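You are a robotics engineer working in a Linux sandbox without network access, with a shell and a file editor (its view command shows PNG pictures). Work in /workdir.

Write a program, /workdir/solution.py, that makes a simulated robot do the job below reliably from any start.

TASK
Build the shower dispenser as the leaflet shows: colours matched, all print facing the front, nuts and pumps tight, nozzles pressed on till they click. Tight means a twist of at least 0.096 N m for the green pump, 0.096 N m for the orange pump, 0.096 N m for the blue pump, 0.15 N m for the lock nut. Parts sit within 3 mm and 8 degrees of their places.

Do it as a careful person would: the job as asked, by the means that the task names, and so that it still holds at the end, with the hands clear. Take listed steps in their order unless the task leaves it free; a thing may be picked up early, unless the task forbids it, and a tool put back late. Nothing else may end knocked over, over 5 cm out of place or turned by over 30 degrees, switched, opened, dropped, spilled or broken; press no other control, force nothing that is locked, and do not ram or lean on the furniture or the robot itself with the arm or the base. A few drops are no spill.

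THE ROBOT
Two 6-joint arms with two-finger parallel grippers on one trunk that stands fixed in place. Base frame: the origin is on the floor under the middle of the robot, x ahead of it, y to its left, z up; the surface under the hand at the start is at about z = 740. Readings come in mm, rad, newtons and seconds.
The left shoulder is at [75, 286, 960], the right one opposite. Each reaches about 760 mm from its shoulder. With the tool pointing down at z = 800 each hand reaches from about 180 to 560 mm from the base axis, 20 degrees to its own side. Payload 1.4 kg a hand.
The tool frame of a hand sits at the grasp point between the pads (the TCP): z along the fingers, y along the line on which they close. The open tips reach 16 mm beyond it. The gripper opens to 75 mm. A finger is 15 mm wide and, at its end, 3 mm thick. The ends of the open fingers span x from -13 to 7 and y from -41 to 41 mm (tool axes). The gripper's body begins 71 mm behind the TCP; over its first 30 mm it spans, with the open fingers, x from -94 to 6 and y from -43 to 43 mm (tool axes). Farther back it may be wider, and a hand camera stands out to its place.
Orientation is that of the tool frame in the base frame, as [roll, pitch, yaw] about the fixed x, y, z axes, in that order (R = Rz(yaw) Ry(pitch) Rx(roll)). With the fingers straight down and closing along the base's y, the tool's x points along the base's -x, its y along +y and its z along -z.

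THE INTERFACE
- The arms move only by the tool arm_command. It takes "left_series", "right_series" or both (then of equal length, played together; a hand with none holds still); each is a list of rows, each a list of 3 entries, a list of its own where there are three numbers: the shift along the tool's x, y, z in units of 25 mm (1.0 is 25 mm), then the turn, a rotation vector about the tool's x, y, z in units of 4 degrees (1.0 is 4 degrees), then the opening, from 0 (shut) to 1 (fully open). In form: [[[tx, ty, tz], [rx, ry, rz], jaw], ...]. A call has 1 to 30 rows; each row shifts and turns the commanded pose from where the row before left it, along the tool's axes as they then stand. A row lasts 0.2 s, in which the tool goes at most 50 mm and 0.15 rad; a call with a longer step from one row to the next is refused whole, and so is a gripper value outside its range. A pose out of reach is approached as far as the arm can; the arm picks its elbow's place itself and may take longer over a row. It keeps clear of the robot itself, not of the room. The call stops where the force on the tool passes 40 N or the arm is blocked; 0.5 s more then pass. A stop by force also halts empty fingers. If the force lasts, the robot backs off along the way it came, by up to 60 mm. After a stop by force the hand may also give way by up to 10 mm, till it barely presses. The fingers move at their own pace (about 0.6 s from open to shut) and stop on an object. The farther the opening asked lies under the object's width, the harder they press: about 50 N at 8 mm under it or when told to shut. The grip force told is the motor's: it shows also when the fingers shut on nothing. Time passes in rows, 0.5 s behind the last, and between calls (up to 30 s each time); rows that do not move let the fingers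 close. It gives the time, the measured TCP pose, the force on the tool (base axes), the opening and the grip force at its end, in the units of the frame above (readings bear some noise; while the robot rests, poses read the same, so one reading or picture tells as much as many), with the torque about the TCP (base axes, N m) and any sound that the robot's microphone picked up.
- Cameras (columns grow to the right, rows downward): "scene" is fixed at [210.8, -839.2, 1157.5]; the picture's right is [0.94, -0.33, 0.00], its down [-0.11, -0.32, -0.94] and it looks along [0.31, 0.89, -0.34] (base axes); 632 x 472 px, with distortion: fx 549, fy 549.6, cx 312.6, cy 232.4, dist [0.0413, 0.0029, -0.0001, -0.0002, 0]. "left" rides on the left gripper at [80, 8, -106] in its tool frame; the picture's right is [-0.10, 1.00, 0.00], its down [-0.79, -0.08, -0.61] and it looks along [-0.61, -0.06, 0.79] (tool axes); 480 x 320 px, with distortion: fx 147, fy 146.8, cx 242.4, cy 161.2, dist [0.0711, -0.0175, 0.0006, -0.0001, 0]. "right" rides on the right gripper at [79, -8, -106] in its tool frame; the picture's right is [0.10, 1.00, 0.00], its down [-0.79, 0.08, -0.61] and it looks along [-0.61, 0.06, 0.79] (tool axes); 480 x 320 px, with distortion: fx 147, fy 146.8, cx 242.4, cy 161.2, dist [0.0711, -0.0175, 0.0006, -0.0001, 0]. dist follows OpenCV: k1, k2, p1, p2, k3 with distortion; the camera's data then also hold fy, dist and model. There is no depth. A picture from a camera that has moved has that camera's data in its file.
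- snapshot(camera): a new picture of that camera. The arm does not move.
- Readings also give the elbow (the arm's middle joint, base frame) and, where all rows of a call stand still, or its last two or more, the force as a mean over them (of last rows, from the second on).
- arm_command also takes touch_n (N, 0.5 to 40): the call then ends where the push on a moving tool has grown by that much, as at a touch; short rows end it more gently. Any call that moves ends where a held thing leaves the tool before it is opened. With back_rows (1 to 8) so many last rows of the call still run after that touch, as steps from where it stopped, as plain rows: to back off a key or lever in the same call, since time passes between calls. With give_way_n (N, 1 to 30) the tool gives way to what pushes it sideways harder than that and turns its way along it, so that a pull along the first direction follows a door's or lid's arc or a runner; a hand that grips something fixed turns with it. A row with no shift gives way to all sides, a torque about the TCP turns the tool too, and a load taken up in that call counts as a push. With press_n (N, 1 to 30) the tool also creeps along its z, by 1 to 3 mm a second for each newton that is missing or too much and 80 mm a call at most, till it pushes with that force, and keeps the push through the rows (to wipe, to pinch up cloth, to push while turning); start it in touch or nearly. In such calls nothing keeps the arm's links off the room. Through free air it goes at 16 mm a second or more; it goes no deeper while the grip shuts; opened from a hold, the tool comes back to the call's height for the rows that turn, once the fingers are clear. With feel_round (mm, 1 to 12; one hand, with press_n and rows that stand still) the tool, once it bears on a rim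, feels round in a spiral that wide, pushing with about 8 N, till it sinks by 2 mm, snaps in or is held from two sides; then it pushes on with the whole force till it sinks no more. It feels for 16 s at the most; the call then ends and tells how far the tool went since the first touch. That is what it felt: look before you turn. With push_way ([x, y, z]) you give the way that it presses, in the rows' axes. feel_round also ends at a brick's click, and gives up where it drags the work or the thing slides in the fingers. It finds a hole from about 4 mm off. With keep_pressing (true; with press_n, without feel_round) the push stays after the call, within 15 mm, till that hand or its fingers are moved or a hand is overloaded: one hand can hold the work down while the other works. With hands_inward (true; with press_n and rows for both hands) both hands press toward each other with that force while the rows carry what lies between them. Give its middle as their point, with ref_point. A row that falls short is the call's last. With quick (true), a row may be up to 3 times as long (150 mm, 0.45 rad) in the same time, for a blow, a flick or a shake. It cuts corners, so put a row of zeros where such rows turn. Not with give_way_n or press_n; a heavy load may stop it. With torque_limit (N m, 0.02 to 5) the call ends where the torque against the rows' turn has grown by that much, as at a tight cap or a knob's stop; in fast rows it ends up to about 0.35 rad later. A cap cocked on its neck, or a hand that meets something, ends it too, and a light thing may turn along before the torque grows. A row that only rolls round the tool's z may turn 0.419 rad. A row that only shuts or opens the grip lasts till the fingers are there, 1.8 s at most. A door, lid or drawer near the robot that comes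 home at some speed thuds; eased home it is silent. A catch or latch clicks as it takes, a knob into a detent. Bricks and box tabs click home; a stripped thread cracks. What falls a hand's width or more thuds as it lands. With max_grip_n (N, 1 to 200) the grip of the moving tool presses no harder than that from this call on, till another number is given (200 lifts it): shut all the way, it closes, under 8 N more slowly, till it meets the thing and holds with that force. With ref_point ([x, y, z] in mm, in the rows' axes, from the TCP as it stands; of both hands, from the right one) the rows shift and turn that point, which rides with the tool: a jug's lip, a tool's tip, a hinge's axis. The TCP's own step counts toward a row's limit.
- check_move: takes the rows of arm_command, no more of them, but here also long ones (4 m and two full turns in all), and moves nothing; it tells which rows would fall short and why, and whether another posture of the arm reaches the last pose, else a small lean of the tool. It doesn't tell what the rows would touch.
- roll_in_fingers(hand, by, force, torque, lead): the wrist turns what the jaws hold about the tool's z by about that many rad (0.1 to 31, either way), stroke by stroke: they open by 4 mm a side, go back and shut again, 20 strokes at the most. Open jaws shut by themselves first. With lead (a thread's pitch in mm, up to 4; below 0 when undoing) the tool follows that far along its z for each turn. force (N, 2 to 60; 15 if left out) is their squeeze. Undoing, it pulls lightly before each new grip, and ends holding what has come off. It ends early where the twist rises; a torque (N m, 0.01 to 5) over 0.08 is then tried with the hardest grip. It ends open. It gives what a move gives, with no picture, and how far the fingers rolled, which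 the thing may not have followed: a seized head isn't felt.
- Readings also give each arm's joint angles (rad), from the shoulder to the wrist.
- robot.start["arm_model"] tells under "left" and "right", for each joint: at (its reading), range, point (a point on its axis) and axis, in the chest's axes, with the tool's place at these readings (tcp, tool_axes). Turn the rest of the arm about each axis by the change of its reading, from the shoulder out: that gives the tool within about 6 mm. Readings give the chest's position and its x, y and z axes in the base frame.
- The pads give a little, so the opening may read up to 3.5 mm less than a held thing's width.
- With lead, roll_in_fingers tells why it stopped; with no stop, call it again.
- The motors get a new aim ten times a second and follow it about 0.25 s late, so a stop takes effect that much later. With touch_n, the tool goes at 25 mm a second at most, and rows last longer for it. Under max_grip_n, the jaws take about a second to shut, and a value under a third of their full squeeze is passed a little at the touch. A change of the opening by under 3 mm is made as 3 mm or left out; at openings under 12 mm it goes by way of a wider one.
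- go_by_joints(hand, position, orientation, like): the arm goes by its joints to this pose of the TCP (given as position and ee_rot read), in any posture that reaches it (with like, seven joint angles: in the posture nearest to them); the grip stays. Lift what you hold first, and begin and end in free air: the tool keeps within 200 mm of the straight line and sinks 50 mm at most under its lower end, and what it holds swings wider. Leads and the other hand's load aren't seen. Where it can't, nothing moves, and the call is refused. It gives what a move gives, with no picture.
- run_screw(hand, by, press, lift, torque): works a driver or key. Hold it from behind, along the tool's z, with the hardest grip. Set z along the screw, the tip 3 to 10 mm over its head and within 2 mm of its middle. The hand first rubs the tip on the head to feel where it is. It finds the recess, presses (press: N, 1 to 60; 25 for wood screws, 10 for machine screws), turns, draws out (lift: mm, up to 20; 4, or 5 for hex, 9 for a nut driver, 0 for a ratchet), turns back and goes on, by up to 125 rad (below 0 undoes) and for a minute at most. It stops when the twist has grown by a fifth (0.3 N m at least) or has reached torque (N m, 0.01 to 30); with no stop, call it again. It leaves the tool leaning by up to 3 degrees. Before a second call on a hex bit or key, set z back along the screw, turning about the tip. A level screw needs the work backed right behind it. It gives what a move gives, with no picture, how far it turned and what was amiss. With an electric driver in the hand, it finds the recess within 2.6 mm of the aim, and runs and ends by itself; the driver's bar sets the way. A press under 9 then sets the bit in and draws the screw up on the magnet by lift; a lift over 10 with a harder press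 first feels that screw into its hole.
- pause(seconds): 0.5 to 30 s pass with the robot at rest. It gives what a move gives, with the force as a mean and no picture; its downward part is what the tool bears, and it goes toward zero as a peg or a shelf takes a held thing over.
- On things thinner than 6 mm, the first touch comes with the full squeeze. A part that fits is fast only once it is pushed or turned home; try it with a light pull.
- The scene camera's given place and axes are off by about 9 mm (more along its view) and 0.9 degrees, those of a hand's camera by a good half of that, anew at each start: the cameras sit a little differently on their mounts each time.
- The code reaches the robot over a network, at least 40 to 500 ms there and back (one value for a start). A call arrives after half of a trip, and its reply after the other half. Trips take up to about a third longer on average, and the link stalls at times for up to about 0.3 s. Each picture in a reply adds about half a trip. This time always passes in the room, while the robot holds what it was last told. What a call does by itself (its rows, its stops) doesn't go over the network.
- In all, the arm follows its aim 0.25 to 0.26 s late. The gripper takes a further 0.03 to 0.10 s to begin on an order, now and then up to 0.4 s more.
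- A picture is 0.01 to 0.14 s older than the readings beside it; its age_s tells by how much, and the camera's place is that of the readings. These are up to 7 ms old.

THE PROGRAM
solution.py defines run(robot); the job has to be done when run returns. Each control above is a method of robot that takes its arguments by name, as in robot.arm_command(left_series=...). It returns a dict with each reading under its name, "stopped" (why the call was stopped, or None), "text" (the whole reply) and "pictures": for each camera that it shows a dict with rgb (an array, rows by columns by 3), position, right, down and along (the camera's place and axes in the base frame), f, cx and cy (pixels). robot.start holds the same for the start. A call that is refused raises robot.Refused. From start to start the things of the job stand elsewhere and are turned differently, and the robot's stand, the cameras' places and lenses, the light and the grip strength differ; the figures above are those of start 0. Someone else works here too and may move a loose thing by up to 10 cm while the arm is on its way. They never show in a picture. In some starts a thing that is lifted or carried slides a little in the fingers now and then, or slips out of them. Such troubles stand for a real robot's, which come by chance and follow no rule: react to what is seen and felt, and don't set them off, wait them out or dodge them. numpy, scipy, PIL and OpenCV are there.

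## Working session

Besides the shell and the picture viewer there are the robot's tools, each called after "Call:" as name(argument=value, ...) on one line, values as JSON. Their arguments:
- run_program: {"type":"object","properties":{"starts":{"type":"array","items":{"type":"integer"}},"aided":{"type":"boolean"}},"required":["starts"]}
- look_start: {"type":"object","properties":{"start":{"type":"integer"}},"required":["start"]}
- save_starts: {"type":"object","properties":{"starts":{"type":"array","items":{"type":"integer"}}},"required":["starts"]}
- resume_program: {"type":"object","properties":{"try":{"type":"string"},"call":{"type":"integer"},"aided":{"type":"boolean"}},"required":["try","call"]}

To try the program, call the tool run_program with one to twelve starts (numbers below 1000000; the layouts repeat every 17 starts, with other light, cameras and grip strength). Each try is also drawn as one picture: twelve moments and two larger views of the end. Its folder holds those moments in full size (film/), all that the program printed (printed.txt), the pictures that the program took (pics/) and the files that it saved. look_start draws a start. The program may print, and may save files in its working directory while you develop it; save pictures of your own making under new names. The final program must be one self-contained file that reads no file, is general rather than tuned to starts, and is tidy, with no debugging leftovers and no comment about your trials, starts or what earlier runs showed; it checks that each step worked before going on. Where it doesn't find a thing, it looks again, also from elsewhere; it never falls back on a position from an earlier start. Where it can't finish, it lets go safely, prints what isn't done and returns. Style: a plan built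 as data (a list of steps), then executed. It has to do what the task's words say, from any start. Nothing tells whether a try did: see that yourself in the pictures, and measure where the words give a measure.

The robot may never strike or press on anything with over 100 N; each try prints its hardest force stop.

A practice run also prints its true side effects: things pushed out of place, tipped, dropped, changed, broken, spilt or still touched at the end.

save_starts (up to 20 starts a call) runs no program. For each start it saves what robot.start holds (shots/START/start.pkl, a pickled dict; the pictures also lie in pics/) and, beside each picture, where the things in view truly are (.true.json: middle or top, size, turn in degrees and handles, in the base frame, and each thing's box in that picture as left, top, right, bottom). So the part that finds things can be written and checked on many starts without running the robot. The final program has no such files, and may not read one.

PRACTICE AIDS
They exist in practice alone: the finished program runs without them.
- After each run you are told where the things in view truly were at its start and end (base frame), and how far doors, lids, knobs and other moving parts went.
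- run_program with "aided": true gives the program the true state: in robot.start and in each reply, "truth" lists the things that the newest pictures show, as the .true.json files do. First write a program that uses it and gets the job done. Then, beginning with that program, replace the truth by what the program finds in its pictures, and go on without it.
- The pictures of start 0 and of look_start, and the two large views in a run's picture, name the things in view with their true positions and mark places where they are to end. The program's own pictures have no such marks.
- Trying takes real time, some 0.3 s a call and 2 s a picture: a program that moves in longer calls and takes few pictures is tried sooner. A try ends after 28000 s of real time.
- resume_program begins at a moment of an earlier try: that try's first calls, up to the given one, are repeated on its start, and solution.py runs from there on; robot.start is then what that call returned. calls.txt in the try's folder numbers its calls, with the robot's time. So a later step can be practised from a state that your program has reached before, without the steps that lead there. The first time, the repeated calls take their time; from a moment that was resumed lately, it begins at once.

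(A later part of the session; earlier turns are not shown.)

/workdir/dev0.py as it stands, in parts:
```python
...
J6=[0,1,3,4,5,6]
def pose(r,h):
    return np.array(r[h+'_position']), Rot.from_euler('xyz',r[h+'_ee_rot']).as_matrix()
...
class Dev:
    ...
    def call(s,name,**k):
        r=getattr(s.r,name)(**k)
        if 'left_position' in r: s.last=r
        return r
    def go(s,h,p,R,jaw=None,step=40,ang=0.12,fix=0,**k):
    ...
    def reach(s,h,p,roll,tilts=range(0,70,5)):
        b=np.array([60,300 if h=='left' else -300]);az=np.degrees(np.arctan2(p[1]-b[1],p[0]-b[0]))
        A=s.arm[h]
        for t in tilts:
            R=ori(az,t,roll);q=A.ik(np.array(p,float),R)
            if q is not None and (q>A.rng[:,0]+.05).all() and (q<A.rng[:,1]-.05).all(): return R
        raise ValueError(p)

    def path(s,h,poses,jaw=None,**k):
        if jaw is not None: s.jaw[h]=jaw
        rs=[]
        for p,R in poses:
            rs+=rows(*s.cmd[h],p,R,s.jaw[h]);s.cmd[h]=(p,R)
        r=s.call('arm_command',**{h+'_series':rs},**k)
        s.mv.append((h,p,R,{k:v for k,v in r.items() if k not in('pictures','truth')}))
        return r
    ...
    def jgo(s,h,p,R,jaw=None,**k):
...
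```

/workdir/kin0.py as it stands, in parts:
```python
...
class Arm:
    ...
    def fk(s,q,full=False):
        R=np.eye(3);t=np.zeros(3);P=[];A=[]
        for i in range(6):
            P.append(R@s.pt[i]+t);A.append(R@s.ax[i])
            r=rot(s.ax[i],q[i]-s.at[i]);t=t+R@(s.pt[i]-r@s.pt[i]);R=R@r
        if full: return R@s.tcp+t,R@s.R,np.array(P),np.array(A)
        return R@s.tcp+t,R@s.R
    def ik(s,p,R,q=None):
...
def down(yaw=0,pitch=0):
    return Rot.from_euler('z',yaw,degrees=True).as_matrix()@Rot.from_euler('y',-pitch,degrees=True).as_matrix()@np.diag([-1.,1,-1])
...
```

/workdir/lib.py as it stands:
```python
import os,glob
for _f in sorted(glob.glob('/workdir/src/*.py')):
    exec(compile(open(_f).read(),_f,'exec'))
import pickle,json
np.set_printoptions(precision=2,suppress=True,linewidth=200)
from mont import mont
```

```bash
cd /workdir; cat kin0.py dev0.py; cat tab.py; python3 tab.py
```

```text
import numpy as np, pickle
from scipy.spatial.transform import Rotation as Rot
def rot(a,t):
    a=np.asarray(a,float);a=a/np.linalg.norm(a)
    K=np.array([[0,-a[2],a[1]],[a[2],0,-a[0]],[-a[1],a[0],0]])
    return np.eye(3)+np.sin(t)*K+(1-np.cos(t))*K@K
class Arm:
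    def __init__(s,start,h):
        m=start['arm_model'][h];J=[0,1,3,4,5,6]
        s.at=np.array(m['at'])[J];s.rng=np.array(m['range'])[J]
        s.pt=np.array(m['point'])[J]+[0,0,960];s.ax=np.array(m['axis'])[J]
        s.tcp=np.array(m['tcp'])+[0,0,960];s.R=np.array(m['tool_axes']).T
    def fk(s,q,full=False):
        R=np.eye(3);t=np.zeros(3);P=[];A=[]
        for i in range(6):
            P.append(R@s.pt[i]+t);A.append(R@s.ax[i])
            r=rot(s.ax[i],q[i]-s.at[i]);t=t+R@(s.pt[i]-r@s.pt[i]);R=R@r
        if full: return R@s.tcp+t,R@s.R,np.array(P),np.array(A)
        return R@s.tcp+t,R@s.R
    def ik(s,p,R,q=None):
        q=s.at.copy() if q is None else q.copy()
        for it in range(60):
            a,B,P,A=s.fk(q,True)
            e=np.r_[(p-a)/200,Rot.from_matrix(R@B.T).as_rotvec()]
            if np.abs(e).max()<1e-4: return q
            J=np.vstack([np.cross(A,a-P).T/200,A.T])
            d=J.T@np.linalg.solve(J@J.T+1e-4*np.eye(6),e)
            q=q+d*min(1,0.4/np.abs(d).max())
        return None
def down(yaw=0,pitch=0):
    return Rot.from_euler('z',yaw,degrees=True).as_matrix()@Rot.from_euler('y',-pitch,degrees=True).as_matrix()@np.diag([-1.,1,-1])
if __name__=='__main__':
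    np.set_printoptions(precision=3,suppress=True,linewidth=200)
    S=pickle.load(open('shots/0/start.pkl','rb'))
    for h in('left','right'):
        A=Arm(S,h)
        p,R,P,X=A.fk(np.array([0,0,np.pi/2,np.pi/2,np.pi/2,0]),True);print(p,R,P,X,sep='\n')
    L=pickle.load(open('runs/003_start0/log.pkl','rb'))
    A=Arm(S,'left')
    for r in [r for r in L if 'left_joint angles' in r]:
        q=np.array(r['left_joint angles'])[[0,1,3,4,5,6]];print(A.fk(q)[0]-r['left_position'])
    for pitch in(0,5,10,20,30,45):
      print('pitch',pitch)
      for z in(750,800,850,870,890,910,950,980,1000,1030):
        ok=[]
        for x in range(100,760,10):
            q=A.ik(np.array([60+x,300,z]),down(0,pitch))
            if q is not None and (q>A.rng[:,0]).all() and (q<A.rng[:,1]).all(): ok.append(x)
        print(' ',z,(ok[0],ok[-1]) if ok else None,end='')
      print()
import numpy as np, pickle, time
from scipy.spatial.transform import Rotation as Rot
from kin0 import *
np.set_printoptions(precision=2,suppress=True,linewidth=200)
J6=[0,1,3,4,5,6]
def pose(r,h):
    return np.array(r[h+'_position']), Rot.from_euler('xyz',r[h+'_ee_rot']).as_matrix()
def rows(p0,R0,p1,R1,jaw,step=40,ang=0.12):
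    rv=Rot.from_matrix(R0.T@R1).as_rotvec()
    n=int(max(1,np.ceil(np.linalg.norm(p1-p0)/step),np.ceil(np.linalg.norm(rv)/ang)))
    out=[];R=R0
    for i in range(n):
        out.append([[float(x) for x in R.T@(p1-p0)/n/25],[float(x) for x in np.degrees(rv/n)/4],jaw])
        R=R@Rot.from_rotvec(rv/n).as_matrix()
    return out
def ori(az,tilt,roll):
    "lean towards azimuth az by tilt, tool yaw roll (deg)"
    a=np.radians(az)
    return Rot.from_rotvec(np.radians(tilt)*np.array([np.sin(a),-np.cos(a),0])).as_matrix()@down(roll)
class Dev:
    def __init__(s,robot):
        s.r=robot;s.last=robot.start;s.log=[];s.jaw={h:min(1,robot.start[h+'_opening']/75) if robot.start[h+'_finger_force']<2 else 0 for h in('left','right')}
        s.cmd={h:pose(robot.start,h) for h in('left','right')};s.mv=[];s.quiet=False
        S=pickle.load(open('/workdir/shots/0/start.pkl','rb'))
        s.arm={h:Arm(S,h) for h in('left','right')}
    def call(s,name,**k):
        r=getattr(s.r,name)(**k)
        if 'left_position' in r: s.last=r
        return r
    def go(s,h,p,R,jaw=None,step=40,ang=0.12,fix=0,**k):
        if jaw is not None: s.jaw[h]=jaw
        p=np.array(p,float)
        for i in range(1+fix):
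            rs=rows(*s.cmd[h],p,R,s.jaw[h],step,ang);s.cmd[h]=(p,R)
            for j in range(0,len(rs),30):
                r=s.call('arm_command',**{h+'_series':rs[j:j+30]},**k)
            q,Q=pose(r,h)
            s.mv.append((h,p,R,{k:v for k,v in r.items() if k not in('pictures','truth')}))
            if not s.quiet: print(f"{r['t']:.1f}",h,p,'err',(q-p).round(1),np.degrees(Rot.from_matrix(Q@R.T).as_rotvec()).round(1),r['stopped'],'F',r[h+'_wrist_force'],'open',r[h+'_opening'],r[h+'_finger_force'],[l for l in r['text'].split('\n') if ':' not in l or 'sound' in l])
        return r
    def grip(s,h,jaw,**k):
        s.jaw[h]=jaw
        r=s.call('arm_command',**{h+'_series':[[[0,0,0],[0,0,0],jaw]]},**k)
        print('grip',r[h+'_opening'],r[h+'_finger_force'],r['stopped']);return r
    def snap(s,c,tag=''):
        r=s.r.snapshot(camera=c)
        s.log.append(dict(cam=c,pic=r['pictures'][c],read={k:v for k,v in s.last.items() if k!='pictures'},truth=r.get('truth'),tag=tag))
        pickle.dump(s.log,open('log.pkl','wb'))
    def reach(s,h,p,roll,tilts=range(0,70,5)):
        b=np.array([60,300 if h=='left' else -300]);az=np.degrees(np.arctan2(p[1]-b[1],p[0]-b[0]))
        A=s.arm[h]
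        for t in tilts:
            R=ori(az,t,roll);q=A.ik(np.array(p,float),R)
            if q is not None and (q>A.rng[:,0]+.05).all() and (q<A.rng[:,1]-.05).all(): return R
        raise ValueError(p)

    def path(s,h,poses,jaw=None,**k):
        if jaw is not None: s.jaw[h]=jaw
        rs=[]
        for p,R in poses:
            rs+=rows(*s.cmd[h],p,R,s.jaw[h]);s.cmd[h]=(p,R)
        r=s.call('arm_command',**{h+'_series':rs},**k)
        s.mv.append((h,p,R,{k:v for k,v in r.items() if k not in('pictures','truth')}))
        return r
    def save(s): pickle.dump(s.mv,open('mv.pkl','wb'))
    def jgo(s,h,p,R,jaw=None,**k):
        A=s.arm[h];q0=A.ik(*s.cmd[h],np.array(s.last[h+'_joint angles'])[J6]);q1=A.ik(np.array(p,float),R)
        for n in range(1,31):
            ps=[A.fk(q0+(q1-q0)*t/n) for t in range(n+1)]
            if all(np.linalg.norm(a[0]-b[0])<45 and Rot.from_matrix(a[1].T@b[1]).magnitude()<.119 for a,b in zip(ps,ps[1:])): break
        else:
            s.jgo(h,*A.fk((q0+q1)/2),jaw);return s.jgo(h,p,R,jaw,**k)
        r=s.path(h,[(np.array(a[0])+[0,0,max(0,min(s.cmd[h][0][2],p[2])-a[0][2])],a[1]) for a in ps[1:]],jaw,**k)
        e=pose(r,h)[0]-p
        if np.abs(e).max()>8 or r['stopped']: print('ERR',h,p,e,r['stopped'])
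        return r
import json,pickle,sys
for i in range(17):
    T={}
    for c in ('scene','left','right'):
        for t in json.load(open(f'shots/{i}/pics/000_{c}.true.json'))['things']:
            T[(t['name'],tuple(t['centre']))]=t
    s=pickle.load(open(f'shots/{i}/start.pkl','rb'))
    print('==',i,'chest',s['chest position'],s['chest axes'][0],'L',s['left_position'],s['left_ee_rot'],'R',s['right_position'],s['right_ee_rot'], 'cam',s['pictures']['scene']['position'],s['pictures']['scene']['f'],s['pictures']['left']['f'],s['pictures']['right']['f'])
    print('  '+'; '.join(f"{k[0]} {[int(x) for x in k[1]]} y{t['yaw']:.0f}"+(f" TILT{t['tilt']}" if t['tilt'] else '') for k,t in sorted(T.items())))
== 0 chest [0.0, 0.2, 959.9] [1.0, -0.0002, 0.0] L [264.1, 72.9, 1008.7] [3.141, 0.007, 3.138] R [347.9, -235.0, 1008.9] [3.131, 0.007, -3.141] cam [ 210.8 -839.2 1157.5] 549.0 147.0 147.0
  blue flask [300, 276, 805] y62; blue nameplate [400, 230, 758] y-90; blue nozzle [485, -191, 749] y54; blue pump [555, -320, 817] y-90; dispenser stand [494, -27, 806] y118; green flask [272, 368, 805] y-168; green nameplate [400, 155, 758] y-90; green nozzle [463, -318, 749] y-90; green pump [555, -375, 817] y-90; lock bar [325, -50, 753] y-90; lock nut [354, -227, 748] y-84; lock nut [405, -246, 748] y-120; orange flask [558, 228, 805] y85; orange nameplate [400, 305, 758] y-90; orange nozzle [473, -382, 749] y-128; orange pump [555, -265, 817] y-90
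== 1 chest [-0.1, 0.0, 960.0] [1.0, 0.0, 0.0] L [306.0, 301.7, 1007.4] [3.133, 0.002, 3.14] R [257.3, -355.5, 1007.8] [3.14, 0.002, -3.133] cam [  43.6 -772.6 1947.1] 631.2 147.0 147.0
  blue flask [527, 4, 805] y-170; blue nameplate [350, 130, 758] y-90; blue nozzle [384, -343, 749] y-86; blue pump [505, -420, 817] y-90; dispenser stand [417, -165, 806] y-76; green flask [554, -209, 805] y7; green nameplate [350, 55, 758] y-90; green nozzle [304, -366, 749] y-94; green pump [505, -475, 817] y-90; lock bar [275, -150, 753] y-90; lock nut [230, -377, 748] y-113; lock nut [283, -305, 748] y-117; orange flask [240, 94, 805] y19; orange nameplate [350, 205, 758] y-90; orange nozzle [387, -435, 749] y-98; orange pump [505, -365, 817] y-90
== 2 chest [-0.1, -0.2, 959.9] [1.0, -0.0002, 0.0] L [264.2, 66.3, 1009.4] [-3.131, 0.0, 3.138] R [246.4, -481.6, 1006.5] [-3.133, -0.003, 3.14] cam [  90.5 -474.7 1681.4] 631.2 147.0 147.0
  blue flask [590, -113, 805] y-97; blue nameplate [400, 280, 758] y-90; blue nozzle [463, -212, 749] y-101; blue pump [555, -270, 817] y-90; dispenser stand [479, 7, 806] y77; green flask [640, 275, 805] y37; green nameplate [400, 205, 758] y-90; green nozzle [387, -165, 749] y71; green pump [555, -325, 817] y-90; lock bar [327, 3, 753] y-91; lock nut [314, -186, 748] y-124; lock nut [391, -321, 748] y-95; orange flask [615, 142, 805] y-66; orange nameplate [400, 355, 758] y-90; orange nozzle [450, -278, 749] y-59; orange pump [555, -215, 817] y-90
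== 3 chest [-0.1, 0.0, 960.1] [1.0, -0.0002, 0.0] L [267.2, 60.9, 1008.8] [-3.14, 0.009, 3.14] R [323.6, -224.7, 1008.3] [3.134, 0.0, 3.14] cam [   60.3 -1476.9  1781.9] 631.2 147.0 147.0
  blue flask [291, 171, 805] y-113; blue nameplate [400, 180, 758] y-90; blue nozzle [483, -331, 749] y-85; blue pump [555, -370, 817] y-90; dispenser stand [512, -106, 806] y97; green flask [528, 136, 805] y19; green nameplate [400, 105, 758] y-90; green nozzle [347, -353, 749] y-112; green pump [555, -425, 817] y-90; lock bar [325, -100, 753] y-90; lock nut [275, -351, 748] y-118; lock nut [413, -217, 748] y179; orange flask [331, 280, 805] y97; orange nameplate [400, 255, 758] y-90; orange nozzle [350, -452, 749] y31; orange pump [555, -315, 817] y-90
== 4 chest [0.1, -0.1, 960.1] [1.0, -0.0002, 0.0] L [269.7, 36.6, 1008.9] [3.133, -0.002, 3.134] R [314.1, -236.3, 1008.3] [3.133, -0.004, -3.14] cam [ -49.5 -771.7 1459.2] 546.1 147.0 147.0
  blue flask [409, -203, 805] y-149; blue nameplate [350, 130, 758] y-90; blue nozzle [521, -245, 749] y-108; blue pump [505, -420, 817] y-90; dispenser stand [471, -92, 806] y-2; green flask [560, 220, 805] y-104; green nameplate [350, 55, 758] y-90; green nozzle [340, -417, 749] y162; green pump [505, -475, 817] y-90; lock bar [275, -150, 753] y-90; lock nut [424, -303, 748] y143; lock nut [471, -298, 748] y-70; orange flask [279, 198, 805] y135; orange nameplate [350, 205, 758] y-90; orange nozzle [416, -473, 749] y62; orange pump [505, -365, 817] y-90
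== 5 chest [-0.1, 0.0, 960.0] [1.0, -0.0002, 0.0] L [260.1, 83.6, 1008.3] [3.138, 0.004, 3.138] R [321.2, -225.0, 1007.9] [3.138, -0.014, -3.142] cam [ 315.   707.  1499.8] 407.9 147.0 147.0
  blue flask [351, 400, 805] y-31; blue nameplate [400, 230, 758] y-90; blue nozzle [339, -210, 749] y-105; blue pump [555, -320, 817] y-90; dispenser stand [534, -89, 806] y177; green flask [270, 159, 805] y-9; green nameplate [400, 155, 758] y-90; green nozzle [463, -325, 749] y-109; green pump [555, -375, 817] y-90; lock bar [325, -50, 753] y-90; lock nut [409, -227, 748] y-84; lock nut [472, -215, 748] y133; orange flask [605, 214, 805] y-17; orange nameplate [400, 305, 758] y-90; orange nozzle [387, -380, 749] y-105; orange pump [555, -265, 817] y-90
== 6 chest [-0.1, -0.0, 960.1] [1.0, -0.0002, 0.0] L [279.3, 440.7, 1005.5] [3.131, 0.001, -3.138] R [324.9, -223.5, 1008.4] [3.136, 0.0, 3.141] cam [ -81.  -907.  1573.8] 631.2 147.0 147.0
  blue flask [479, 219, 805] y95; blue nameplate [400, 230, 758] y-90; blue nozzle [460, -260, 749] y-90; blue pump [555, -320, 817] y-90; dispenser stand [546, -35, 806] y114; green flask [659, 268, 805] y167; green nameplate [400, 155, 758] y-90; green nozzle [437, -213, 749] y-80; green pump [555, -375, 817] y-90; lock bar [328, -49, 753] y-89; lock nut [351, -251, 748] y-78; lock nut [399, -167, 748] y-10; orange flask [570, 260, 805] y-120; orange nameplate [400, 305, 758] y-90; orange nozzle [478, -304, 749] y-75; orange pump [555, -265, 817] y-90
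== 7 chest [0.2, 0.0, 959.9] [1.0, 0.0, 0.0] L [306.9, 300.3, 1004.4] [3.135, -0.002, 3.133] R [286.4, -408.5, 1007.9] [3.134, 0.004, 3.138] cam [ 153.8  -64.4 1818.9] 534.0 147.0 147.0
  blue flask [282, 288, 805] y-174; blue nameplate [350, 130, 758] y-90; blue nozzle [382, -335, 749] y-62; blue pump [505, -420, 817] y-90; dispenser stand [442, -193, 806] y160; green flask [413, -30, 805] y80; green nameplate [350, 55, 758] y-90; green nozzle [450, -310, 749] y-70; green pump [505, -475, 817] y-90; lock bar [275, -150, 753] y-90; lock nut [215, -363, 748] y-71; lock nut [261, -327, 748] y-75; orange flask [347, -24, 805] y-88; orange nameplate [350, 205, 758] y-90; orange nozzle [331, -504, 749] y42; orange pump [505, -365, 817] y-90
== 8 chest [-0.0, 0.1, 959.9] [1.0, 0.0, 0.0] L [290.3, 162.2, 1008.4] [-3.135, -0.002, 3.138] R [274.5, -445.6, 1007.2] [-3.128, 0.0, 3.138] cam [-114.4  584.4 1981.7] 581.4 147.0 147.0
  blue flask [594, 324, 805] y173; blue nameplate [450, 330, 758] y-90; blue nozzle [438, -102, 749] y-86; blue pump [605, -220, 817] y-90; dispenser stand [574, 77, 806] y62; green flask [750, 353, 805] y162; green nameplate [450, 255, 758] y-90; green nozzle [450, -206, 749] y-20; green pump [605, -275, 817] y-90; lock bar [375, 50, 753] y-90; lock nut [338, -185, 748] y-2; lock nut [447, -42, 748] y-59; orange flask [333, 388, 805] y-90; orange nameplate [450, 405, 758] y-90; orange nozzle [511, -282, 749] y-94; orange pump [605, -165, 817] y-90
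== 9 chest [-0.0, -0.2, 959.7] [1.0, -0.0002, 0.0] L [289.4, 167.5, 1030.6] [3.138, 0.004, 3.138] R [260.7, -77.7, 1009.1] [3.131, 0.0, -3.138] cam [ 152.7  813.6 1507.2] 441.9 147.0 147.0
  blue flask [505, 461, 805] y103; blue nameplate [350, 330, 758] y-90; blue nozzle [526, -49, 749] y-12; blue pump [505, -220, 817] y-90; dispenser stand [453, 64, 806] y14; green flask [448, 256, 805] y-45; green nameplate [350, 255, 758] y-90; green nozzle [338, -246, 749] y-103; green pump [505, -275, 817] y-90; lock bar [275, 50, 753] y-90; lock nut [360, -155, 748] y-123; lock nut [374, -91, 748] y-105; orange flask [358, 512, 805] y177; orange nameplate [350, 405, 758] y-90; orange nozzle [404, -293, 749] y-126; orange pump [505, -165, 817] y-90
== 10 chest [-0.1, -0.2, 960.0] [1.0, -0.0002, 0.0] L [276.7, 441.9, 1006.1] [3.129, -0.002, -3.14] R [245.6, -482.7, 1006.0] [-3.128, -0.001, 3.135] cam [ 251.2  536.1 1677.4] 444.5 147.0 147.0
  blue flask [494, 169, 805] y179; blue nameplate [400, 230, 758] y-90; blue nozzle [458, -204, 749] y-88; blue pump [555, -320, 817] y-90; dispenser stand [554, -16, 806] y-126; green flask [483, 263, 805] y-114; green nameplate [400, 155, 758] y-90; green nozzle [384, -342, 749] y-66; green pump [555, -375, 817] y-90; lock bar [325, -50, 753] y-90; lock nut [368, -238, 748] y-97; lock nut [511, -172, 748] y-95; orange flask [527, 372, 805] y-82; orange nameplate [400, 305, 758] y-90; orange nozzle [467, -313, 749] y128; orange pump [555, -265, 817] y-90
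== 11 chest [0.1, -0.0, 960.0] [1.0, -0.0002, 0.0] L [271.5, 35.0, 1009.3] [-3.14, 0.008, 3.138] R [315.9, -235.0, 1008.5] [3.133, 0.0, 3.139] cam [  19.3 -927.3 1777. ] 598.1 147.0 147.0
  blue flask [419, 123, 805] y85; blue nameplate [300, 180, 758] y-90; blue nozzle [322, -291, 749] y-162; blue pump [455, -370, 817] y-90; dispenser stand [439, -151, 806] y165; green flask [458, 4, 805] y28; green nameplate [300, 105, 758] y-90; green nozzle [370, -369, 749] y-88; green pump [455, -425, 817] y-90; lock bar [225, -100, 753] y-90; lock nut [255, -278, 748] y-64; lock nut [300, -363, 748] y-110; orange flask [559, 324, 805] y-73; orange nameplate [300, 255, 758] y-90; orange nozzle [365, -465, 749] y-106; orange pump [455, -315, 817] y-90
== 12 chest [0.1, 0.0, 959.9] [1.0, -0.0002, 0.0] L [289.2, 418.8, 1005.7] [3.135, -0.007, -3.138] R [227.3, -498.8, 1009.3] [-3.126, 0.01, 3.141] cam [ 177.6 -622.8 1639.2] 465.4 147.0 147.0
  blue flask [361, 119, 805] y134; blue nameplate [450, 230, 758] y-90; blue nozzle [498, -280, 749] y-107; blue pump [605, -320, 817] y-90; dispenser stand [579, -64, 806] y-162; green flask [591, 248, 805] y-73; green nameplate [450, 155, 758] y-90; green nozzle [426, -310, 749] y-114; green pump [605, -375, 817] y-90; lock bar [375, -50, 753] y-90; lock nut [441, -373, 748] y-103; lock nut [473, -215, 748] y-160; orange flask [371, 211, 805] y8; orange nameplate [450, 305, 758] y-90; orange nozzle [516, -341, 749] y-117; orange pump [605, -265, 817] y-90
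== 13 chest [0.2, 0.0, 959.9] [1.0, -0.0002, 0.0] L [269.1, 52.4, 1009.1] [-3.136, 0.01, 3.138] R [325.1, -294.9, 1008.5] [3.136, 0.009, -3.135] cam [ -23.1 -883.7 1207.4] 546.2 147.0 147.0
  blue flask [335, -192, 805] y-111; blue nameplate [300, 180, 758] y-90; blue nozzle [394, -259, 749] y-57; blue pump [455, -370, 817] y-90; dispenser stand [469, -44, 806] y90; green flask [404, 150, 805] y-48; green nameplate [300, 105, 758] y-90; green nozzle [345, -365, 749] y-62; green pump [455, -425, 817] y-90; lock bar [225, -100, 753] y-90; lock nut [229, -271, 748] y-122; lock nut [292, -312, 748] y132; orange flask [232, 195, 805] y136; orange nameplate [300, 255, 758] y-90; orange nozzle [256, -459, 749] y-94; orange pump [455, -315, 817] y-90
== 14 chest [0.1, 0.0, 959.9] [1.0, -0.0002, 0.0] L [299.7, 147.5, 1008.6] [-3.142, 0.003, 3.14] R [309.7, -126.8, 1008.5] [-3.138, 0.009, -3.138] cam [ 203.9 -627.  1391.6] 578.2 147.0 147.0
  blue flask [235, 422, 805] y31; blue nameplate [350, 330, 758] y-90; blue nozzle [350, -124, 749] y-76; blue pump [505, -220, 817] y-90; dispenser stand [489, 62, 806] y171; green flask [491, 192, 805] y-152; green nameplate [350, 255, 758] y-90; green nozzle [334, -195, 749] y-177; green pump [505, -275, 817] y-90; lock bar [275, 50, 753] y-90; lock nut [246, -104, 748] y-97; lock nut [445, -40, 748] y-39; orange flask [519, 277, 805] y13; orange nameplate [350, 405, 758] y-90; orange nozzle [383, -262, 749] y-71; orange pump [505, -165, 817] y-90
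== 15 chest [0.1, 0.1, 960.0] [1.0, 0.0, 0.0] L [268.0, 45.8, 1009.4] [-3.129, 0.0, 3.138] R [269.5, -289.5, 1007.6] [-3.134, 0.0, 3.142] cam [-146.3  678.3 1735.6] 631.2 147.0 147.0
  blue flask [354, -172, 805] y13; blue nameplate [302, 154, 758] y-90 TILT9; blue nozzle [319, -238, 749] y-63; blue pump [455, -370, 817] y-90; dispenser stand [503, -16, 806] y-87; green flask [277, 215, 782] y146 TILT71; green nameplate [300, 83, 758] y-90; green nozzle [346, -382, 749] y-71; green pump [455, -425, 817] y-90; lock bar [225, -100, 753] y-90; lock nut [244, -416, 748] y82; lock nut [283, -286, 748] y-98; orange flask [373, 123, 805] y75; orange nameplate [302, 254, 758] y-90 TILT9; orange nozzle [280, -465, 749] y-106; orange pump [455, -315, 817] y-90
== 16 chest [0.1, -0.0, 960.0] [1.0, -0.0002, 0.0] L [271.5, 37.8, 1009.0] [-3.14, 0.009, 3.138] R [308.2, -246.5, 1008.2] [3.136, 0.005, 3.14] cam [ 133.4 -711.4 1348.1] 579.2 147.0 147.0
  blue flask [452, 330, 805] y-28; blue nameplate [350, 230, 758] y-90; blue nozzle [522, -179, 749] y88; blue pump [505, -320, 817] y-90; dispenser stand [371, -42, 806] y-93; green flask [240, 227, 805] y-165; green nameplate [350, 155, 758] y-90; green nozzle [438, -222, 749] y-97; green pump [505, -375, 817] y-90; lock bar [275, -50, 753] y-90; lock nut [236, -226, 748] y-110; lock nut [319, -231, 748] y-125; orange flask [549, 60, 805] y164; orange nameplate [350, 305, 758] y-90; orange nozzle [314, -314, 749] y-55; orange pump [505, -265, 817] y-90
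```

```bash
cd /workdir; cat devfit.py; cat t9.py; cat mont.py; cat solution.py
```

```text
from lib import *
import scipy.sparse as sp
class Th:
    def __init__(s,name,kind,pose): s.name,s.kind,s.pose=name,kind,pose
D0=dict(pt=4,ph=24,pitch=62,po=54.5,pw=3,py=8,px=106,pd=14,pz=114,sd=8,sz=131.5,sl=57,sy0=-32,sy1=-20,sh=14,sw=3,
 fh=110,fr=5,fb0=3,fb1=4,nd=22,ni=15,
 bh=27,bs=10,
 cd=32,c0=100,c1=116,ud=14,c2=124,std=7,td=4,
 zd=22,zh=19,sp=34,spw=6,sp0=12,sp1=18,
 nud=22,nub=2,
 rl=175,rw=40,rt0=100,rt1=110,rlw=10,rbl=185,rbw=60,rbt=4)
def shapes(d):
    class O: pass
    o=O();o.__dict__.update(d);S={}
    so=[block('steel',0,0,(0,o.pt),240,88)]
    for i in(-1,0,1):
        x=i*o.pitch;e=(o.po-o.pw)/2
        for s in(-1,1):
            so.append(block('steel',x+s*e,o.py,(o.pt,o.ph),o.pw,o.po))
            so.append(block('steel',x,o.py+s*e,(o.pt,o.ph),o.po,o.pw))
        so.append(block('black',x,(o.sy0+o.sy1)/2,(o.pt,o.sh),o.sl,o.sy1-o.sy0))
    for s in(-1,1):
        so.append(rod('steel',s*o.px,o.py,(o.pt,o.pz),o.pd));so.append(rod('steel',s*o.px,o.py,(o.pz,o.sz),o.sd,(0,1)))
    S['dispenser stand']=Shape(so)
    for c in COLOURS:
        S[c+' flask']=Shape([block(c,0,0,(0,o.fh),46,46,o.fr,(o.fb0,o.fb1)),rod(c,0,0,(o.fh-1,130),o.nd)])
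        S[c+' nameplate']=Shape([block(c,0,0,(0,28),50,4)])
        S[c+' pump']=Shape([rod(c,0,0,(o.c0,o.c1),o.cd,(0,1.5)),rod(c,0,0,(o.c1-1,o.c2),o.ud),rod('white',0,0,(o.c2-1,134),o.std),rod('white',0,0,(0,o.c0),o.td)])
        S[c+' nozzle']=Shape([rod(c,0,0,(0,o.zh),o.zd,(0,1.5)),block(c,0,-o.sp/2,(o.sp0,o.sp1),o.spw,o.sp)])
    S['lock bar']=Shape([block('black',0,0,(0,6),240,40)])
    S['lock nut']=Shape([rod('steel',0,0,(0,16),o.nud,(0,o.nub))])
    S['rack']=Shape([block('wood',0,0,(0,o.rbt),o.rbl,o.rbw),block('wood',0,0,(o.rt0,o.rt1),o.rl,o.rw)]+[block('wood',s*(o.rl-o.rlw)/2,0,(o.rbt,o.rt0),o.rlw,o.rw) for s in(-1,1)])
    S['holder']=Shape([block('wood',0,0,(0,4),240,24,drawn=False),block('wood',0,0,(0,14),210,12,drawn=False)])
    return S
def things_of(truth):
    out=[]
    for t in truth:
        T=frame([*t['centre'][:2],t['foot_top_z'][0]],yaw=t['yaw']*DEG)
        if 'nozzle' in t['name']: T=T@frame([0,11.5,0])
        out.append(Th(t['name'],t['name'],T))
        if t['name']=='blue pump': out.append(Th('rack','rack',frame([*t['centre'][:2],740],yaw=-90*DEG)))
        if t['name']=='blue nameplate': out.append(Th('holder','holder',frame([*t['centre'][:2],740],yaw=-90*DEG)))
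    return out
def samples(P,things,S,which,spacing=2.5):
    out=[];eye=P.pose[:3,3];C=inverse(P.pose)
    for k in which:
        t=things[k];sh=S[t.kind];le=apply(inverse(t.pose),eye)
        for si,so in enumerate(sh.solids):
            if not so.drawn: continue
            a,b=Shape([so]).lines(le);M=C@t.pose
            ca,cb=apply(M,a),apply(M,b);ok=(ca[:,2]>20)&(cb[:,2]>20);a,b,ca,cb=a[ok],b[ok],ca[ok],cb[ok]
            if not len(a): continue
            ln=np.minimum(norm(P.project(ca)-P.project(cb)),400);n=np.maximum(1,(ln/spacing).round().astype(int))
            e=np.repeat(np.arange(len(a)),n);f=(np.arange(len(e))-np.repeat(np.cumsum(n)-n,n)+.5)/n[e]
            x=a[e]+(b-a)[e]*f[:,None];dd=unit(b-a)[e]
            u=P.project(apply(M,x));tg=unit(P.project(apply(M,x+dd*.1))-u)
            ok=P.shows(u,4)
            out.append(np.c_[np.full(len(e),k),np.full(len(e),si),x,u,tg[:,1],-tg[:,0],(ln/n)[e]/spacing,norm(apply(M,x))][ok])
    A=np.vstack(out);u,n=A[:,5:7],A[:,7:9]
    rays=P.rays(np.vstack([u,u-n*.7,u+n*.7]))@P.pose[:3,:3].T
    dep=np.full(len(rays),np.inf);paint=np.full(len(rays),'table',object)
    for t in things:
        d,w=S[t.kind].cast(apply(inverse(t.pose),eye),rays@t.pose[:3,:3]);h=d<dep;dep[h]=d[h];paint[h]=np.array([s.paint for s in S[t.kind].solids],object)[w[h]]
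    N=len(A);dep=dep.reshape(3,N);paint=paint.reshape(3,N)
    ok=dep[0]>A[:,10]-.4
    if getattr(P,'mask',None) is not None: ok&=P.mask[u[:,1].astype(int),u[:,0].astype(int)]==0
    same=paint[1]==paint[2]
    ok&=~(same&(paint[1]!='steel'))
    return A[ok],paint[1][ok],paint[2][ok]
COL=dict(table=(1.13,1,.72),steel=(1.02,1,.92),white=(1.02,1,.92),wood=(1.45,1,.52),green=(.5,1,.5),blue=(.55,1,1.6),orange=(2.1,1,.28))
def chan(a,b):
    if a==b: return np.r_[np.ones(3)/3*.6,0]
    if a=='black': return np.r_[np.ones(3)/3,1]
    if b=='black': return np.r_[-np.ones(3)/3,1]
    if {a,b}<={'steel','white','table','wood'}: return np.r_[np.ones(3)/3,0]
    return np.r_[unit(unit(np.array(COL[b]))-unit(np.array(COL[a]))),1]
def measure(P,A,pa,pb,R,sig):
    off=np.arange(-R-1,R+1.01,.5);u,n=A[:,5:7],A[:,7:9];t=n[:,::-1]*[1,-1]
    pr=sum(sample(P.rgb,u[:,None]+n[:,None]*off[None,:,None]+t[:,None]*k) for k in(-1,0,1))/3
    g=(pr[:,2:]-pr[:,:-2]);off=off[1:-1]
    W=np.array([chan(a,b) for a,b in zip(pa,pb)])
    s=np.where(W[:,3:]>0,(g*W[:,None,:3]).sum(2),norm(g)*W[:,:1]*1.7)
    pk=(s[:,1:-1]>=s[:,:-2])&(s[:,1:-1]>s[:,2:])
    sc=np.where(pk,np.maximum(s[:,1:-1],0),0)*np.exp(-off[1:-1]**2/2/sig**2);j=sc.argmax(1)+1;i=np.arange(len(A))
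    a,b,c=s[i,j-1],s[i,j],s[i,j+1]
    o=off[j]+.25*(a-c)/np.minimum(a-2*b+c,-1e-6)
    w=np.where(sc.max(1)>0,b*b/(b*b+36),0)*A[:,9]
    return np.clip(o,-R,R),w
def jac(P,things,A):
    Xw=np.array([apply(things[int(a[0])].pose,a[2:5]) for a in A]);u=P.pixels(Xw)
    G=np.stack([((P.pixels(Xw+e*.01)-u)*A[:,7:9]).sum(1)/.01 for e in np.eye(3)],1)
    return Xw,G
def fitcam(P,things,S,which,sched=((12,8),(8,5),(5,3),(3,1.5),(2,1),(2,1))):
    for R,sig in sched:
        A,pa,pb=samples(P,things,S,which);o,w=measure(P,A,pa,pb,R,sig);Xw,G=jac(P,things,A)
        J=-np.c_[G,np.cross(Xw-P.pose[:3,3],G)];x=np.zeros(6);pri=np.diag(1/np.array([20,20,20,.1,.1,.1])**2);e=step_between(P.read_pose,P.pose)
        for it in range(6):
            r=o-J@x;ww=w/(1+(r/(sig*.5))**2)**2/sig**2
            x=np.linalg.solve(J.T@(J*ww[:,None])+pri,J.T@(ww*o)-pri@e)
        P.pose=nudged(P.pose,x)
    P.cov=np.linalg.inv(J.T@(J*ww[:,None])+pri)
    return (w*(np.abs(r)<.7)).sum()/A[:,9].sum()
def coarse(P,things,S,which):
    best=None;p0=P.pose
    g=np.stack([cv2.Sobel(cv2.GaussianBlur(P.rgb,(0,0),1.5),cv2.CV_32F,*d).mean(2) for d in((1,0),(0,1))],-1)/8
    A,pa,pb=samples(P,things,S,which,5);Xw,G=jac(P,things,A);J=-np.c_[G,np.cross(Xw-P.pose[:3,3],G)]
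    r=np.arange(-7,7.1,.7)*DEG;sc=[];Cs=apply(inverse(p0),Xw)
    H=np.array(list(itertools.product(r,r,r[::2])));R=Rotation.from_rotvec(H).as_matrix()
    u=P.project(Cs@R);v=np.abs((sample(g,u)*A[:,7:9]).sum(-1));v=(np.minimum(v,8)*A[:,9]).sum(1)
    P.pose=p0@frame(rotation=R[v.argmax()])
def handmask(P,jaw):
    dark=(P.raw.max(2)<100)&(P.raw.max(2).astype(int)-P.raw.min(2)<22)
    reg=np.zeros(dark.shape,np.uint8);cv2.fillPoly(reg,[np.array([[185,128],[300,128],[385,225],[330,320],[150,320],[100,215]])],1)
    return cv2.dilate(cv2.morphologyEx((dark&(reg>0)).astype(np.uint8),cv2.MORPH_OPEN,np.ones((3,3))),np.ones((9,9)))
def overlay(P,things,S,which,sc=3,crop=None):
    im=cv2.resize(P.raw[...,::-1],None,fx=sc,fy=sc,interpolation=cv2.INTER_CUBIC)
    A,pa,pb=samples(P,things,S,which,1.5)
    for u in A[:,5:7]: 
        x,y=((u+.5)*sc-.5).round().astype(int);im[y,x]=(255,0,255)
    if crop is not None:
        lo=np.maximum(A[:,5:7].min(0)-crop,0)*sc;hi=(A[:,5:7].max(0)+crop)*sc;im=im[int(lo[1]):int(hi[1]),int(lo[0]):int(hi[0])]
    return im
def alltruth(L):
    T={}
    for l in L:
        for t in l['truth'] or []: T[(t['name'],tuple(np.round(np.array(t['centre'])/15)) if 'nut' in t['name'] else 0)]=t
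    return list(T.values())
from lib import *
from kin0 import Arm
S0=pickle.load(open('shots/0/start.pkl','rb'));data=pickle.load(open('armdata.pkl','rb'))
def grav(p,R,P,Ax):
    # rough link masses
    pts=[(1.3,(P[1]+P[2])/2,1),(1.0,(P[2]+P[3])/2,2),(.45,(P[3]+P[4])/2,3),(.4,P[5]-R[:,2]*20,4),(.7,P[5]+R[:,2]*30,5)]
    return np.array([sum(m*9.81*np.cross(c-P[i],-Z)@Ax[i]/1000 for m,c,k in pts if k>=i) for i in range(6)])
def design(A,q,M,feat):
    p,R,P,Ax=A.fk(q,True);C=frame(p,R)@M;c=C[:3,3];tau=grav(p,R,P,Ax)
    Jj=np.vstack([np.cross(Ax,c-P).T,Ax.T]);cols=[];sig=[];nm=[]
    def add(n,J,s): cols.append(J);sig.extend([s]*J.shape[1] if np.isscalar(s) else s);nm.extend([n]*J.shape[1])
    add('off',Jj,.04)
    add('mt',np.vstack([R,np.zeros((3,3))]),4);add('mr',np.vstack([np.zeros((3,3)),R]),.01)
    if 'c' in feat: add('c',(Jj*tau)[:,1:],[.005,.005,.01,.01,.01])
    if 's' in feat: add('sc',Jj*(q-[.4,.6,1.2,1.2,1.57,0]),.02)
    if 'b' in feat: add('bt',np.vstack([np.eye(3),np.zeros((3,3))]),3);add('br',np.vstack([np.cross(np.eye(3),c-P[0]).T,np.eye(3)]),.01)
    if 't' in feat: add('tr',np.vstack([np.cross(R.T,c-p).T,R]),.03)
    if 'e' in feat: add('e',np.hstack([Jj*np.sin(q),Jj*np.cos(q)]),.02)
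    if 'l' in feat: add('l',np.vstack([np.array([unit(P[2]-P[1]),unit(P[3]-P[2]),R[:,2]]).T,np.zeros((3,3))]),2)
    return C,np.hstack(cols),np.array(sig),nm
if __name__=='__main__':
  for feat in ['','c','s','b','t','e','l','cb','cs','cbs','cbste','cbstel']:
    res=[]
    for (run,h),rows in data.items():
        if len(rows)<10: continue
        A=Arm(S0,h);Js=[];es=[]
        for q,M,T,i in rows:
            C,J,sig,nm=design(A,q,M,feat)
            Js.append(J);es.append(step_between(C,T))
        Js=np.array(Js);es=np.array(es);s=np.array([.8,.8,.8,.003,.003,.003]);w=np.ones(len(es))
        for it in range(10):
            J=(Js/s[:,None]*w[:,None,None]).reshape(-1,len(sig));e=(es/s*w[:,None]).ravel()
            x=np.linalg.solve(J.T@J+np.diag(1/sig**2),J.T@e);r=es-Js@x;w=1/np.sqrt(1+((r/s)**2).mean(1)/2)
        res.append(r)
        if feat in('c',): print(run,h,'off',x[:6]/DEG,'mount',x[6:9],x[9:12]/DEG,'c',x[12:]*1000)
    r=np.vstack(res);r[:,3:]/=DEG;print(feat,'med',np.median(np.abs(r),0),'p90',np.percentile(np.abs(r),90,0))
import sys,pickle,cv2,numpy as np
def mont(ims,cols,scale=1,out='v/m.png',labels=None):
    ims=[cv2.resize(i,None,fx=scale,fy=scale,interpolation=cv2.INTER_CUBIC) for i in ims]
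    H=max(i.shape[0] for i in ims);W=max(i.shape[1] for i in ims)
    rows=(len(ims)+cols-1)//cols
    M=np.zeros((rows*H,cols*W,3),np.uint8)
    for k,i in enumerate(ims):
        i=i.copy()
        if labels is not None: cv2.putText(i,str(labels[k]),(4,16),0,.55,(0,255,255),1,cv2.LINE_AA)
        M[k//cols*H:k//cols*H+i.shape[0],k%cols*W:k%cols*W+i.shape[1]]=i
    cv2.imwrite(out,M)
if __name__=='__main__':
    L=pickle.load(open(sys.argv[1]+'/log.pkl','rb'))
    idx=eval(sys.argv[2]);cols=int(sys.argv[3]);sc=float(sys.argv[4])
    crop=eval(sys.argv[5]) if len(sys.argv)>5 else None
    ims=[L[i]['pic']['rgb'][...,::-1] for i in idx]
    if crop: ims=[i[crop[1]:crop[3],crop[0]:crop[2]] for i in ims]
    mont(ims,cols,sc,labels=list(idx))
import sys; sys.path.insert(0,'/workdir')
from dev0 import *
def run(robot):
    d=Dev(robot);d.quiet=True
    T={t['name']:t for t in robot.start['truth']}
    B=np.array(T['lock bar']['centre']);S=np.array(T['dispenser stand']['centre'])
    for h,s in(('left',1),('right',-1)):
        d.jgo(h,[280,s*330,990],down())
    for h,s in(('left',1),('right',-1)):
        b=np.array([60,300*s])
        def look(p,roll,t0=0,jaw=1):
            az=np.degrees(np.arctan2(p[1]-b[1],p[0]-b[0]))
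            try: R=d.reach(h,p,az+roll,range(t0,50,5))
            except ValueError: return
            d.jgo(h,p,R,jaw); d.snap(h)
        c=(B+S)/2
        look([300,s*250,1000],-s*-10)
        for jaw in(1,.5,.15,0): look([B[0]+60,B[1]+s*150,960],0,0,jaw)
        look([c[0],c[1],930],0)
        look([c[0],c[1],930],50)
        look([c[0],c[1],930],100)
        look([S[0],S[1],920],100)
        look([S[0],S[1],920],45)
        look([S[0],S[1],920],0,20)
        look([S[0],S[1],920],0,35)
        look([S[0],S[1],920],-45)
        look([S[0],S[1],920],-100)
        look([c[0],c[1],930],-100)
        look([c[0]+40,c[1]+s*200,930],-50)
        look([c[0]+120,c[1]+s*270,930],0)
        look([c[0],c[1]+s*270,930],0,0)
        look([c[0],c[1]+s*270,930],s*-80,0)
        d.jgo(h,[280,s*330,990],down())
    d.snap('scene');d.save()
```

View /workdir/start0/pics/000_scene.png

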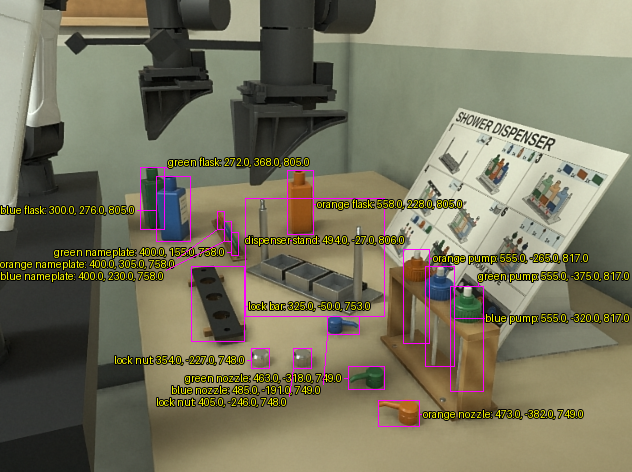

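```bash
cd /workdir; cat > solution.py <<'E'
import sys; sys.path.insert(0,'/workdir')
from dev0 import *
def run(robot):
    d=Dev(robot);d.quiet=True;h='right';A=d.arm[h]
    rec=[]
    def note(tag):
        r=d.call('pause',seconds=0.5)
        p,R=pose(r,h);q=A.ik(p,R,np.array(r[h+'_joint angles'])[J6]);qc=A.ik(*d.cmd[h],q)
        a,B,P,X=A.fk(q,True);J=np.vstack([np.cross(X,a-P).T/1000,X.T])
        F=np.r_[r.get(h+'_mean force',r[h+'_wrist_force']),r[h+'_wrist_torque']]
        rec.append((tag,q,qc,F,J));print(tag,p,'lag',((qc-q)*1000).round(0),'tau',J.T@F,'F',F[:3])
        return q,J
    d.jgo(h,[330,-400,800],down(),0);note('a')
    d.go(h,[330,-400,750],down());q0,J=note('touch')
    K=np.array([80,80,80,20,10,10.])
    for F in([0,0,-5],[0,0,-10],[0,0,-20],[0,0,-28],[0,5,-24],[0,-5,-24],[5,0,-24],[-5,0,-24],[0,0,-10],[0,0,0]):
        r=d.go(h,*A.fk(q0+J[:3].T@np.array(F)/K),step=10);note(str(F)+str(r['stopped']))
    d.go(h,[330,-400,790],down());note('up')
    r=d.go(h,[330,-400,720],down(),touch_n=4);print(r['text'][:200]);note('touchstop')
    d.cmd[h]=pose(d.last,h);d.go(h,d.cmd[h][0]+[0,0,40],d.cmd[h][1]);note('up40')
    d.go(h,d.cmd[h][0]+[0,0,-30],d.cmd[h][1]);note('dn30')
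    r=d.call('arm_command',right_series=[[[0,0,0],[0,0,0],0]]*20,press_n=20);print(r['text']);note('pressed')
    d.go(h,d.cmd[h][0]+[0,0,60],d.cmd[h][1]);note('up60')
    pickle.dump(rec,open('rec.pkl','wb'))
    T={t['name']:t for t in robot.start['truth']};S=np.array(T['dispenser stand']['centre']);y=np.radians(T['dispenser stand']['yaw'])
    e=np.array([np.cos(y),np.sin(y),0]);n=np.array([-e[1],e[0],0]);e*=-np.sign(e[1]);n*=np.sign(n[0])
    p=S+e*62-n*75;p[2]=900;R=d.reach(h,p,20);d.jgo(h,p,R);p[2]=778;d.go(h,p,R);note('before')
    for i in range(1,7):
        d.go(h,p+n*20*i,R,step=8);note('push')
    d.go(h,p+n*90+[0,0,120],R)
E
```

```text
(no output)
```

Call:
run_program(starts=[0], aided=true)

```text
start 0: the program crashed; ended at 60 s after 45 calls; force stops 1, the hardest at 40 N; side effects: hk stand is still touched; picture: runs/007_start0/film.png
truly, at the start (base frame, mm): dispenser stand middle [494.0, -27.0, 806.0], turned 118.0 degrees; green flask middle [272.0, 368.0, 805.0], turned -168.0 degrees; green nameplate middle [400.0, 155.0, 758.0], turned -90.0 degrees; orange flask middle [558.0, 228.0, 805.0], turned 85.0 degrees; orange nameplate middle [400.0, 305.0, 758.0], turned -90.0 degrees; blue flask middle [300.0, 276.0, 805.0], turned 62.0 degrees; blue nameplate middle [400.0, 230.0, 758.0], turned -90.0 degrees; lock bar middle [325.0, -50.0, 753.0], turned -90.0 degrees; green pump middle [555.0, -375.0, 817.0], turned -90.0 degrees; green nozzle middle [463.0, -318.0, 749.0], turned -90.0 degrees; orange pump middle [555.0, -265.0, 817.0], turned -90.0 degrees; orange nozzle middle [473.0, -382.0, 749.0], turned -128.0 degrees; blue pump middle [555.0, -320.0, 817.0], turned -90.0 degrees; blue nozzle middle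 [485.0, -191.0, 749.0], turned 54.0 degrees; lock nut middle [354.0, -227.0, 748.0], turned -84.0 degrees; lock nut middle [405.0, -246.0, 748.0], turned -120.0 degrees
truly, at the end (base frame, mm): dispenser stand middle [494.0, -28.0, 806.0], turned 118.0 degrees; green flask middle [272.0, 368.0, 805.0], turned -168.0 degrees; green nameplate middle [400.0, 155.0, 758.0], turned -90.0 degrees; orange flask middle [558.0, 228.0, 805.0], turned 85.0 degrees; orange nameplate middle [400.0, 305.0, 758.0], turned -90.0 degrees; blue flask middle [300.0, 276.0, 805.0], turned 62.0 degrees; blue nameplate middle [400.0, 230.0, 758.0], turned -90.0 degrees; lock bar middle [325.0, -50.0, 753.0], turned -90.0 degrees; green pump middle [555.0, -375.0, 817.0], turned -90.0 degrees; green nozzle middle [463.0, -318.0, 749.0], turned -90.0 degrees; orange pump middle [555.0, -265.0, 817.0], turned -90.0 degrees; orange nozzle middle [473.0, -382.0, 749.0], turned -128.0 degrees; blue pump middle [555.0, -320.0, 817.0], turned -90.0 degrees; blue nozzle middle [485.0, -191.0, 749.0], turned 54.0 degrees; lock nut middle [354.0, -227.0, 748.0], turned -84.0 degrees; lock nut middle [405.0, -246.0, 748.0], turned -120.0 degrees
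11 -0.1  -0.02  0.02 -0.02] F [ 0.03 -0.35  0.33]
up40 [ 332.8 -399.   791.7] lag [ -4. -14.   0.   3.   1.  -2.] tau [-0.06  0.26  0.09 -0.12 -0.02 -0.04] F [ 0.01 -0.32 -1.2 ]
dn30 [ 338.1 -400.6  769.3] lag [-4.  9.  8. -5.  1. -0.] tau [-0.01 -0.25 -0.13  0.03  0.02 -0.02] F [-0.01 -0.09  0.9 ]
t: 43.5
left_position: [264.2, 73.0, 1008.7]
left_ee_rot: [3.141, 0.007, 3.138]
left_wrist_force: [-0.7, -0.1, 0.4]
left_mean force: [-0.05, 0.27, 0.0]
left_wrist_torque: [0.0, 0.02, -0.01]
left_opening: 75.0
left_finger_force: 0.1
left_joint angles: [0.744, 0.25, 0.0, 1.429, 1.459, 1.576, 0.74]
left_elbow: [123.0, 242.0, 1216.2]
right_position: [338.5, -400.9, 752.8]
right_ee_rot: [-3.14, 0.007, -3.138]
right_wrist_force: [-2.8, 0.9, 20.3]
right_mean force: [-2.25, 0.78, 16.35]
right_wrist_torque: [0.08, -0.08, 0.02]
right_opening: 0.0
right_finger_force: 38.1
right_joint angles: [-0.302, 0.586, 0.0, 2.056, 0.492, 1.571, -0.307]
right_elbow: [218.9, -349.9, 1180.0]
right joints allow a turn about the tool's z of: [2.443, -1.745]
chest position: [-0.2, 0.4, 959.9]
chest axes: [[1.0, 0.0, 0.0002], [0.0, 1.0, -0.0003], [-0.0002, 0.0003, 1.0]]
pressed [ 338.5 -400.9  752.8] lag [ -5. -48.  13.  36.  -3.  -3.] tau [ 0.06 -5.24 -1.62  1.39  0.16  0.01] F [-2.55  1.02 20.68]
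up60 [ 330.9 -398.2  782.1] lag [  -7. -107.  -54.  143.   -4.   -5.] tau [-0.06  0.22 -0.08 -0.22  0.05 -0.04] F [ 0.48 -0.48 -1.26]
ERR right [ 456.89 -116.95  900.  ] [  2.61   1.15 -38.  ] None
before [ 459.1 -113.5  810.9] lag [ -2.  53.  38. -71.  10.   6.] tau [ 0.01 -0.03  0.06  0.1  -0.02 -0.02] F [-0.26 -0.15  0.24]
push [ 477.9 -104.1  813.5] lag [ -1.  56.  39. -67.  10.   7.] tau [ 0.09  0.7   1.24  1.04 -0.02 -0.09] F [-4.04 -1.87 -0.17]
push [494.4 -95.9 813.6] lag [  1.  51.  44. -69.  11.   7.] tau [ 0.06  1.15  1.71  1.58 -0.05 -0.04] F [-6.19 -2.82 -0.43]
Traceback (most recent call last):
  File "solution.py", line 29, in run
    d.go(h,p+n*20*i,R,step=8);note('push')
                              ~~~~^^^^^^^^
  File "solution.py", line 11, in note
    rec.append((tag,q,qc,F,J));print(tag,p,'lag',((qc-q)*1000).round(0),'tau',J.T@F,'F',F[:3])
                                                   ~~^~
TypeError: unsupported operand type(s) for -: 'NoneType' and 'float'
```

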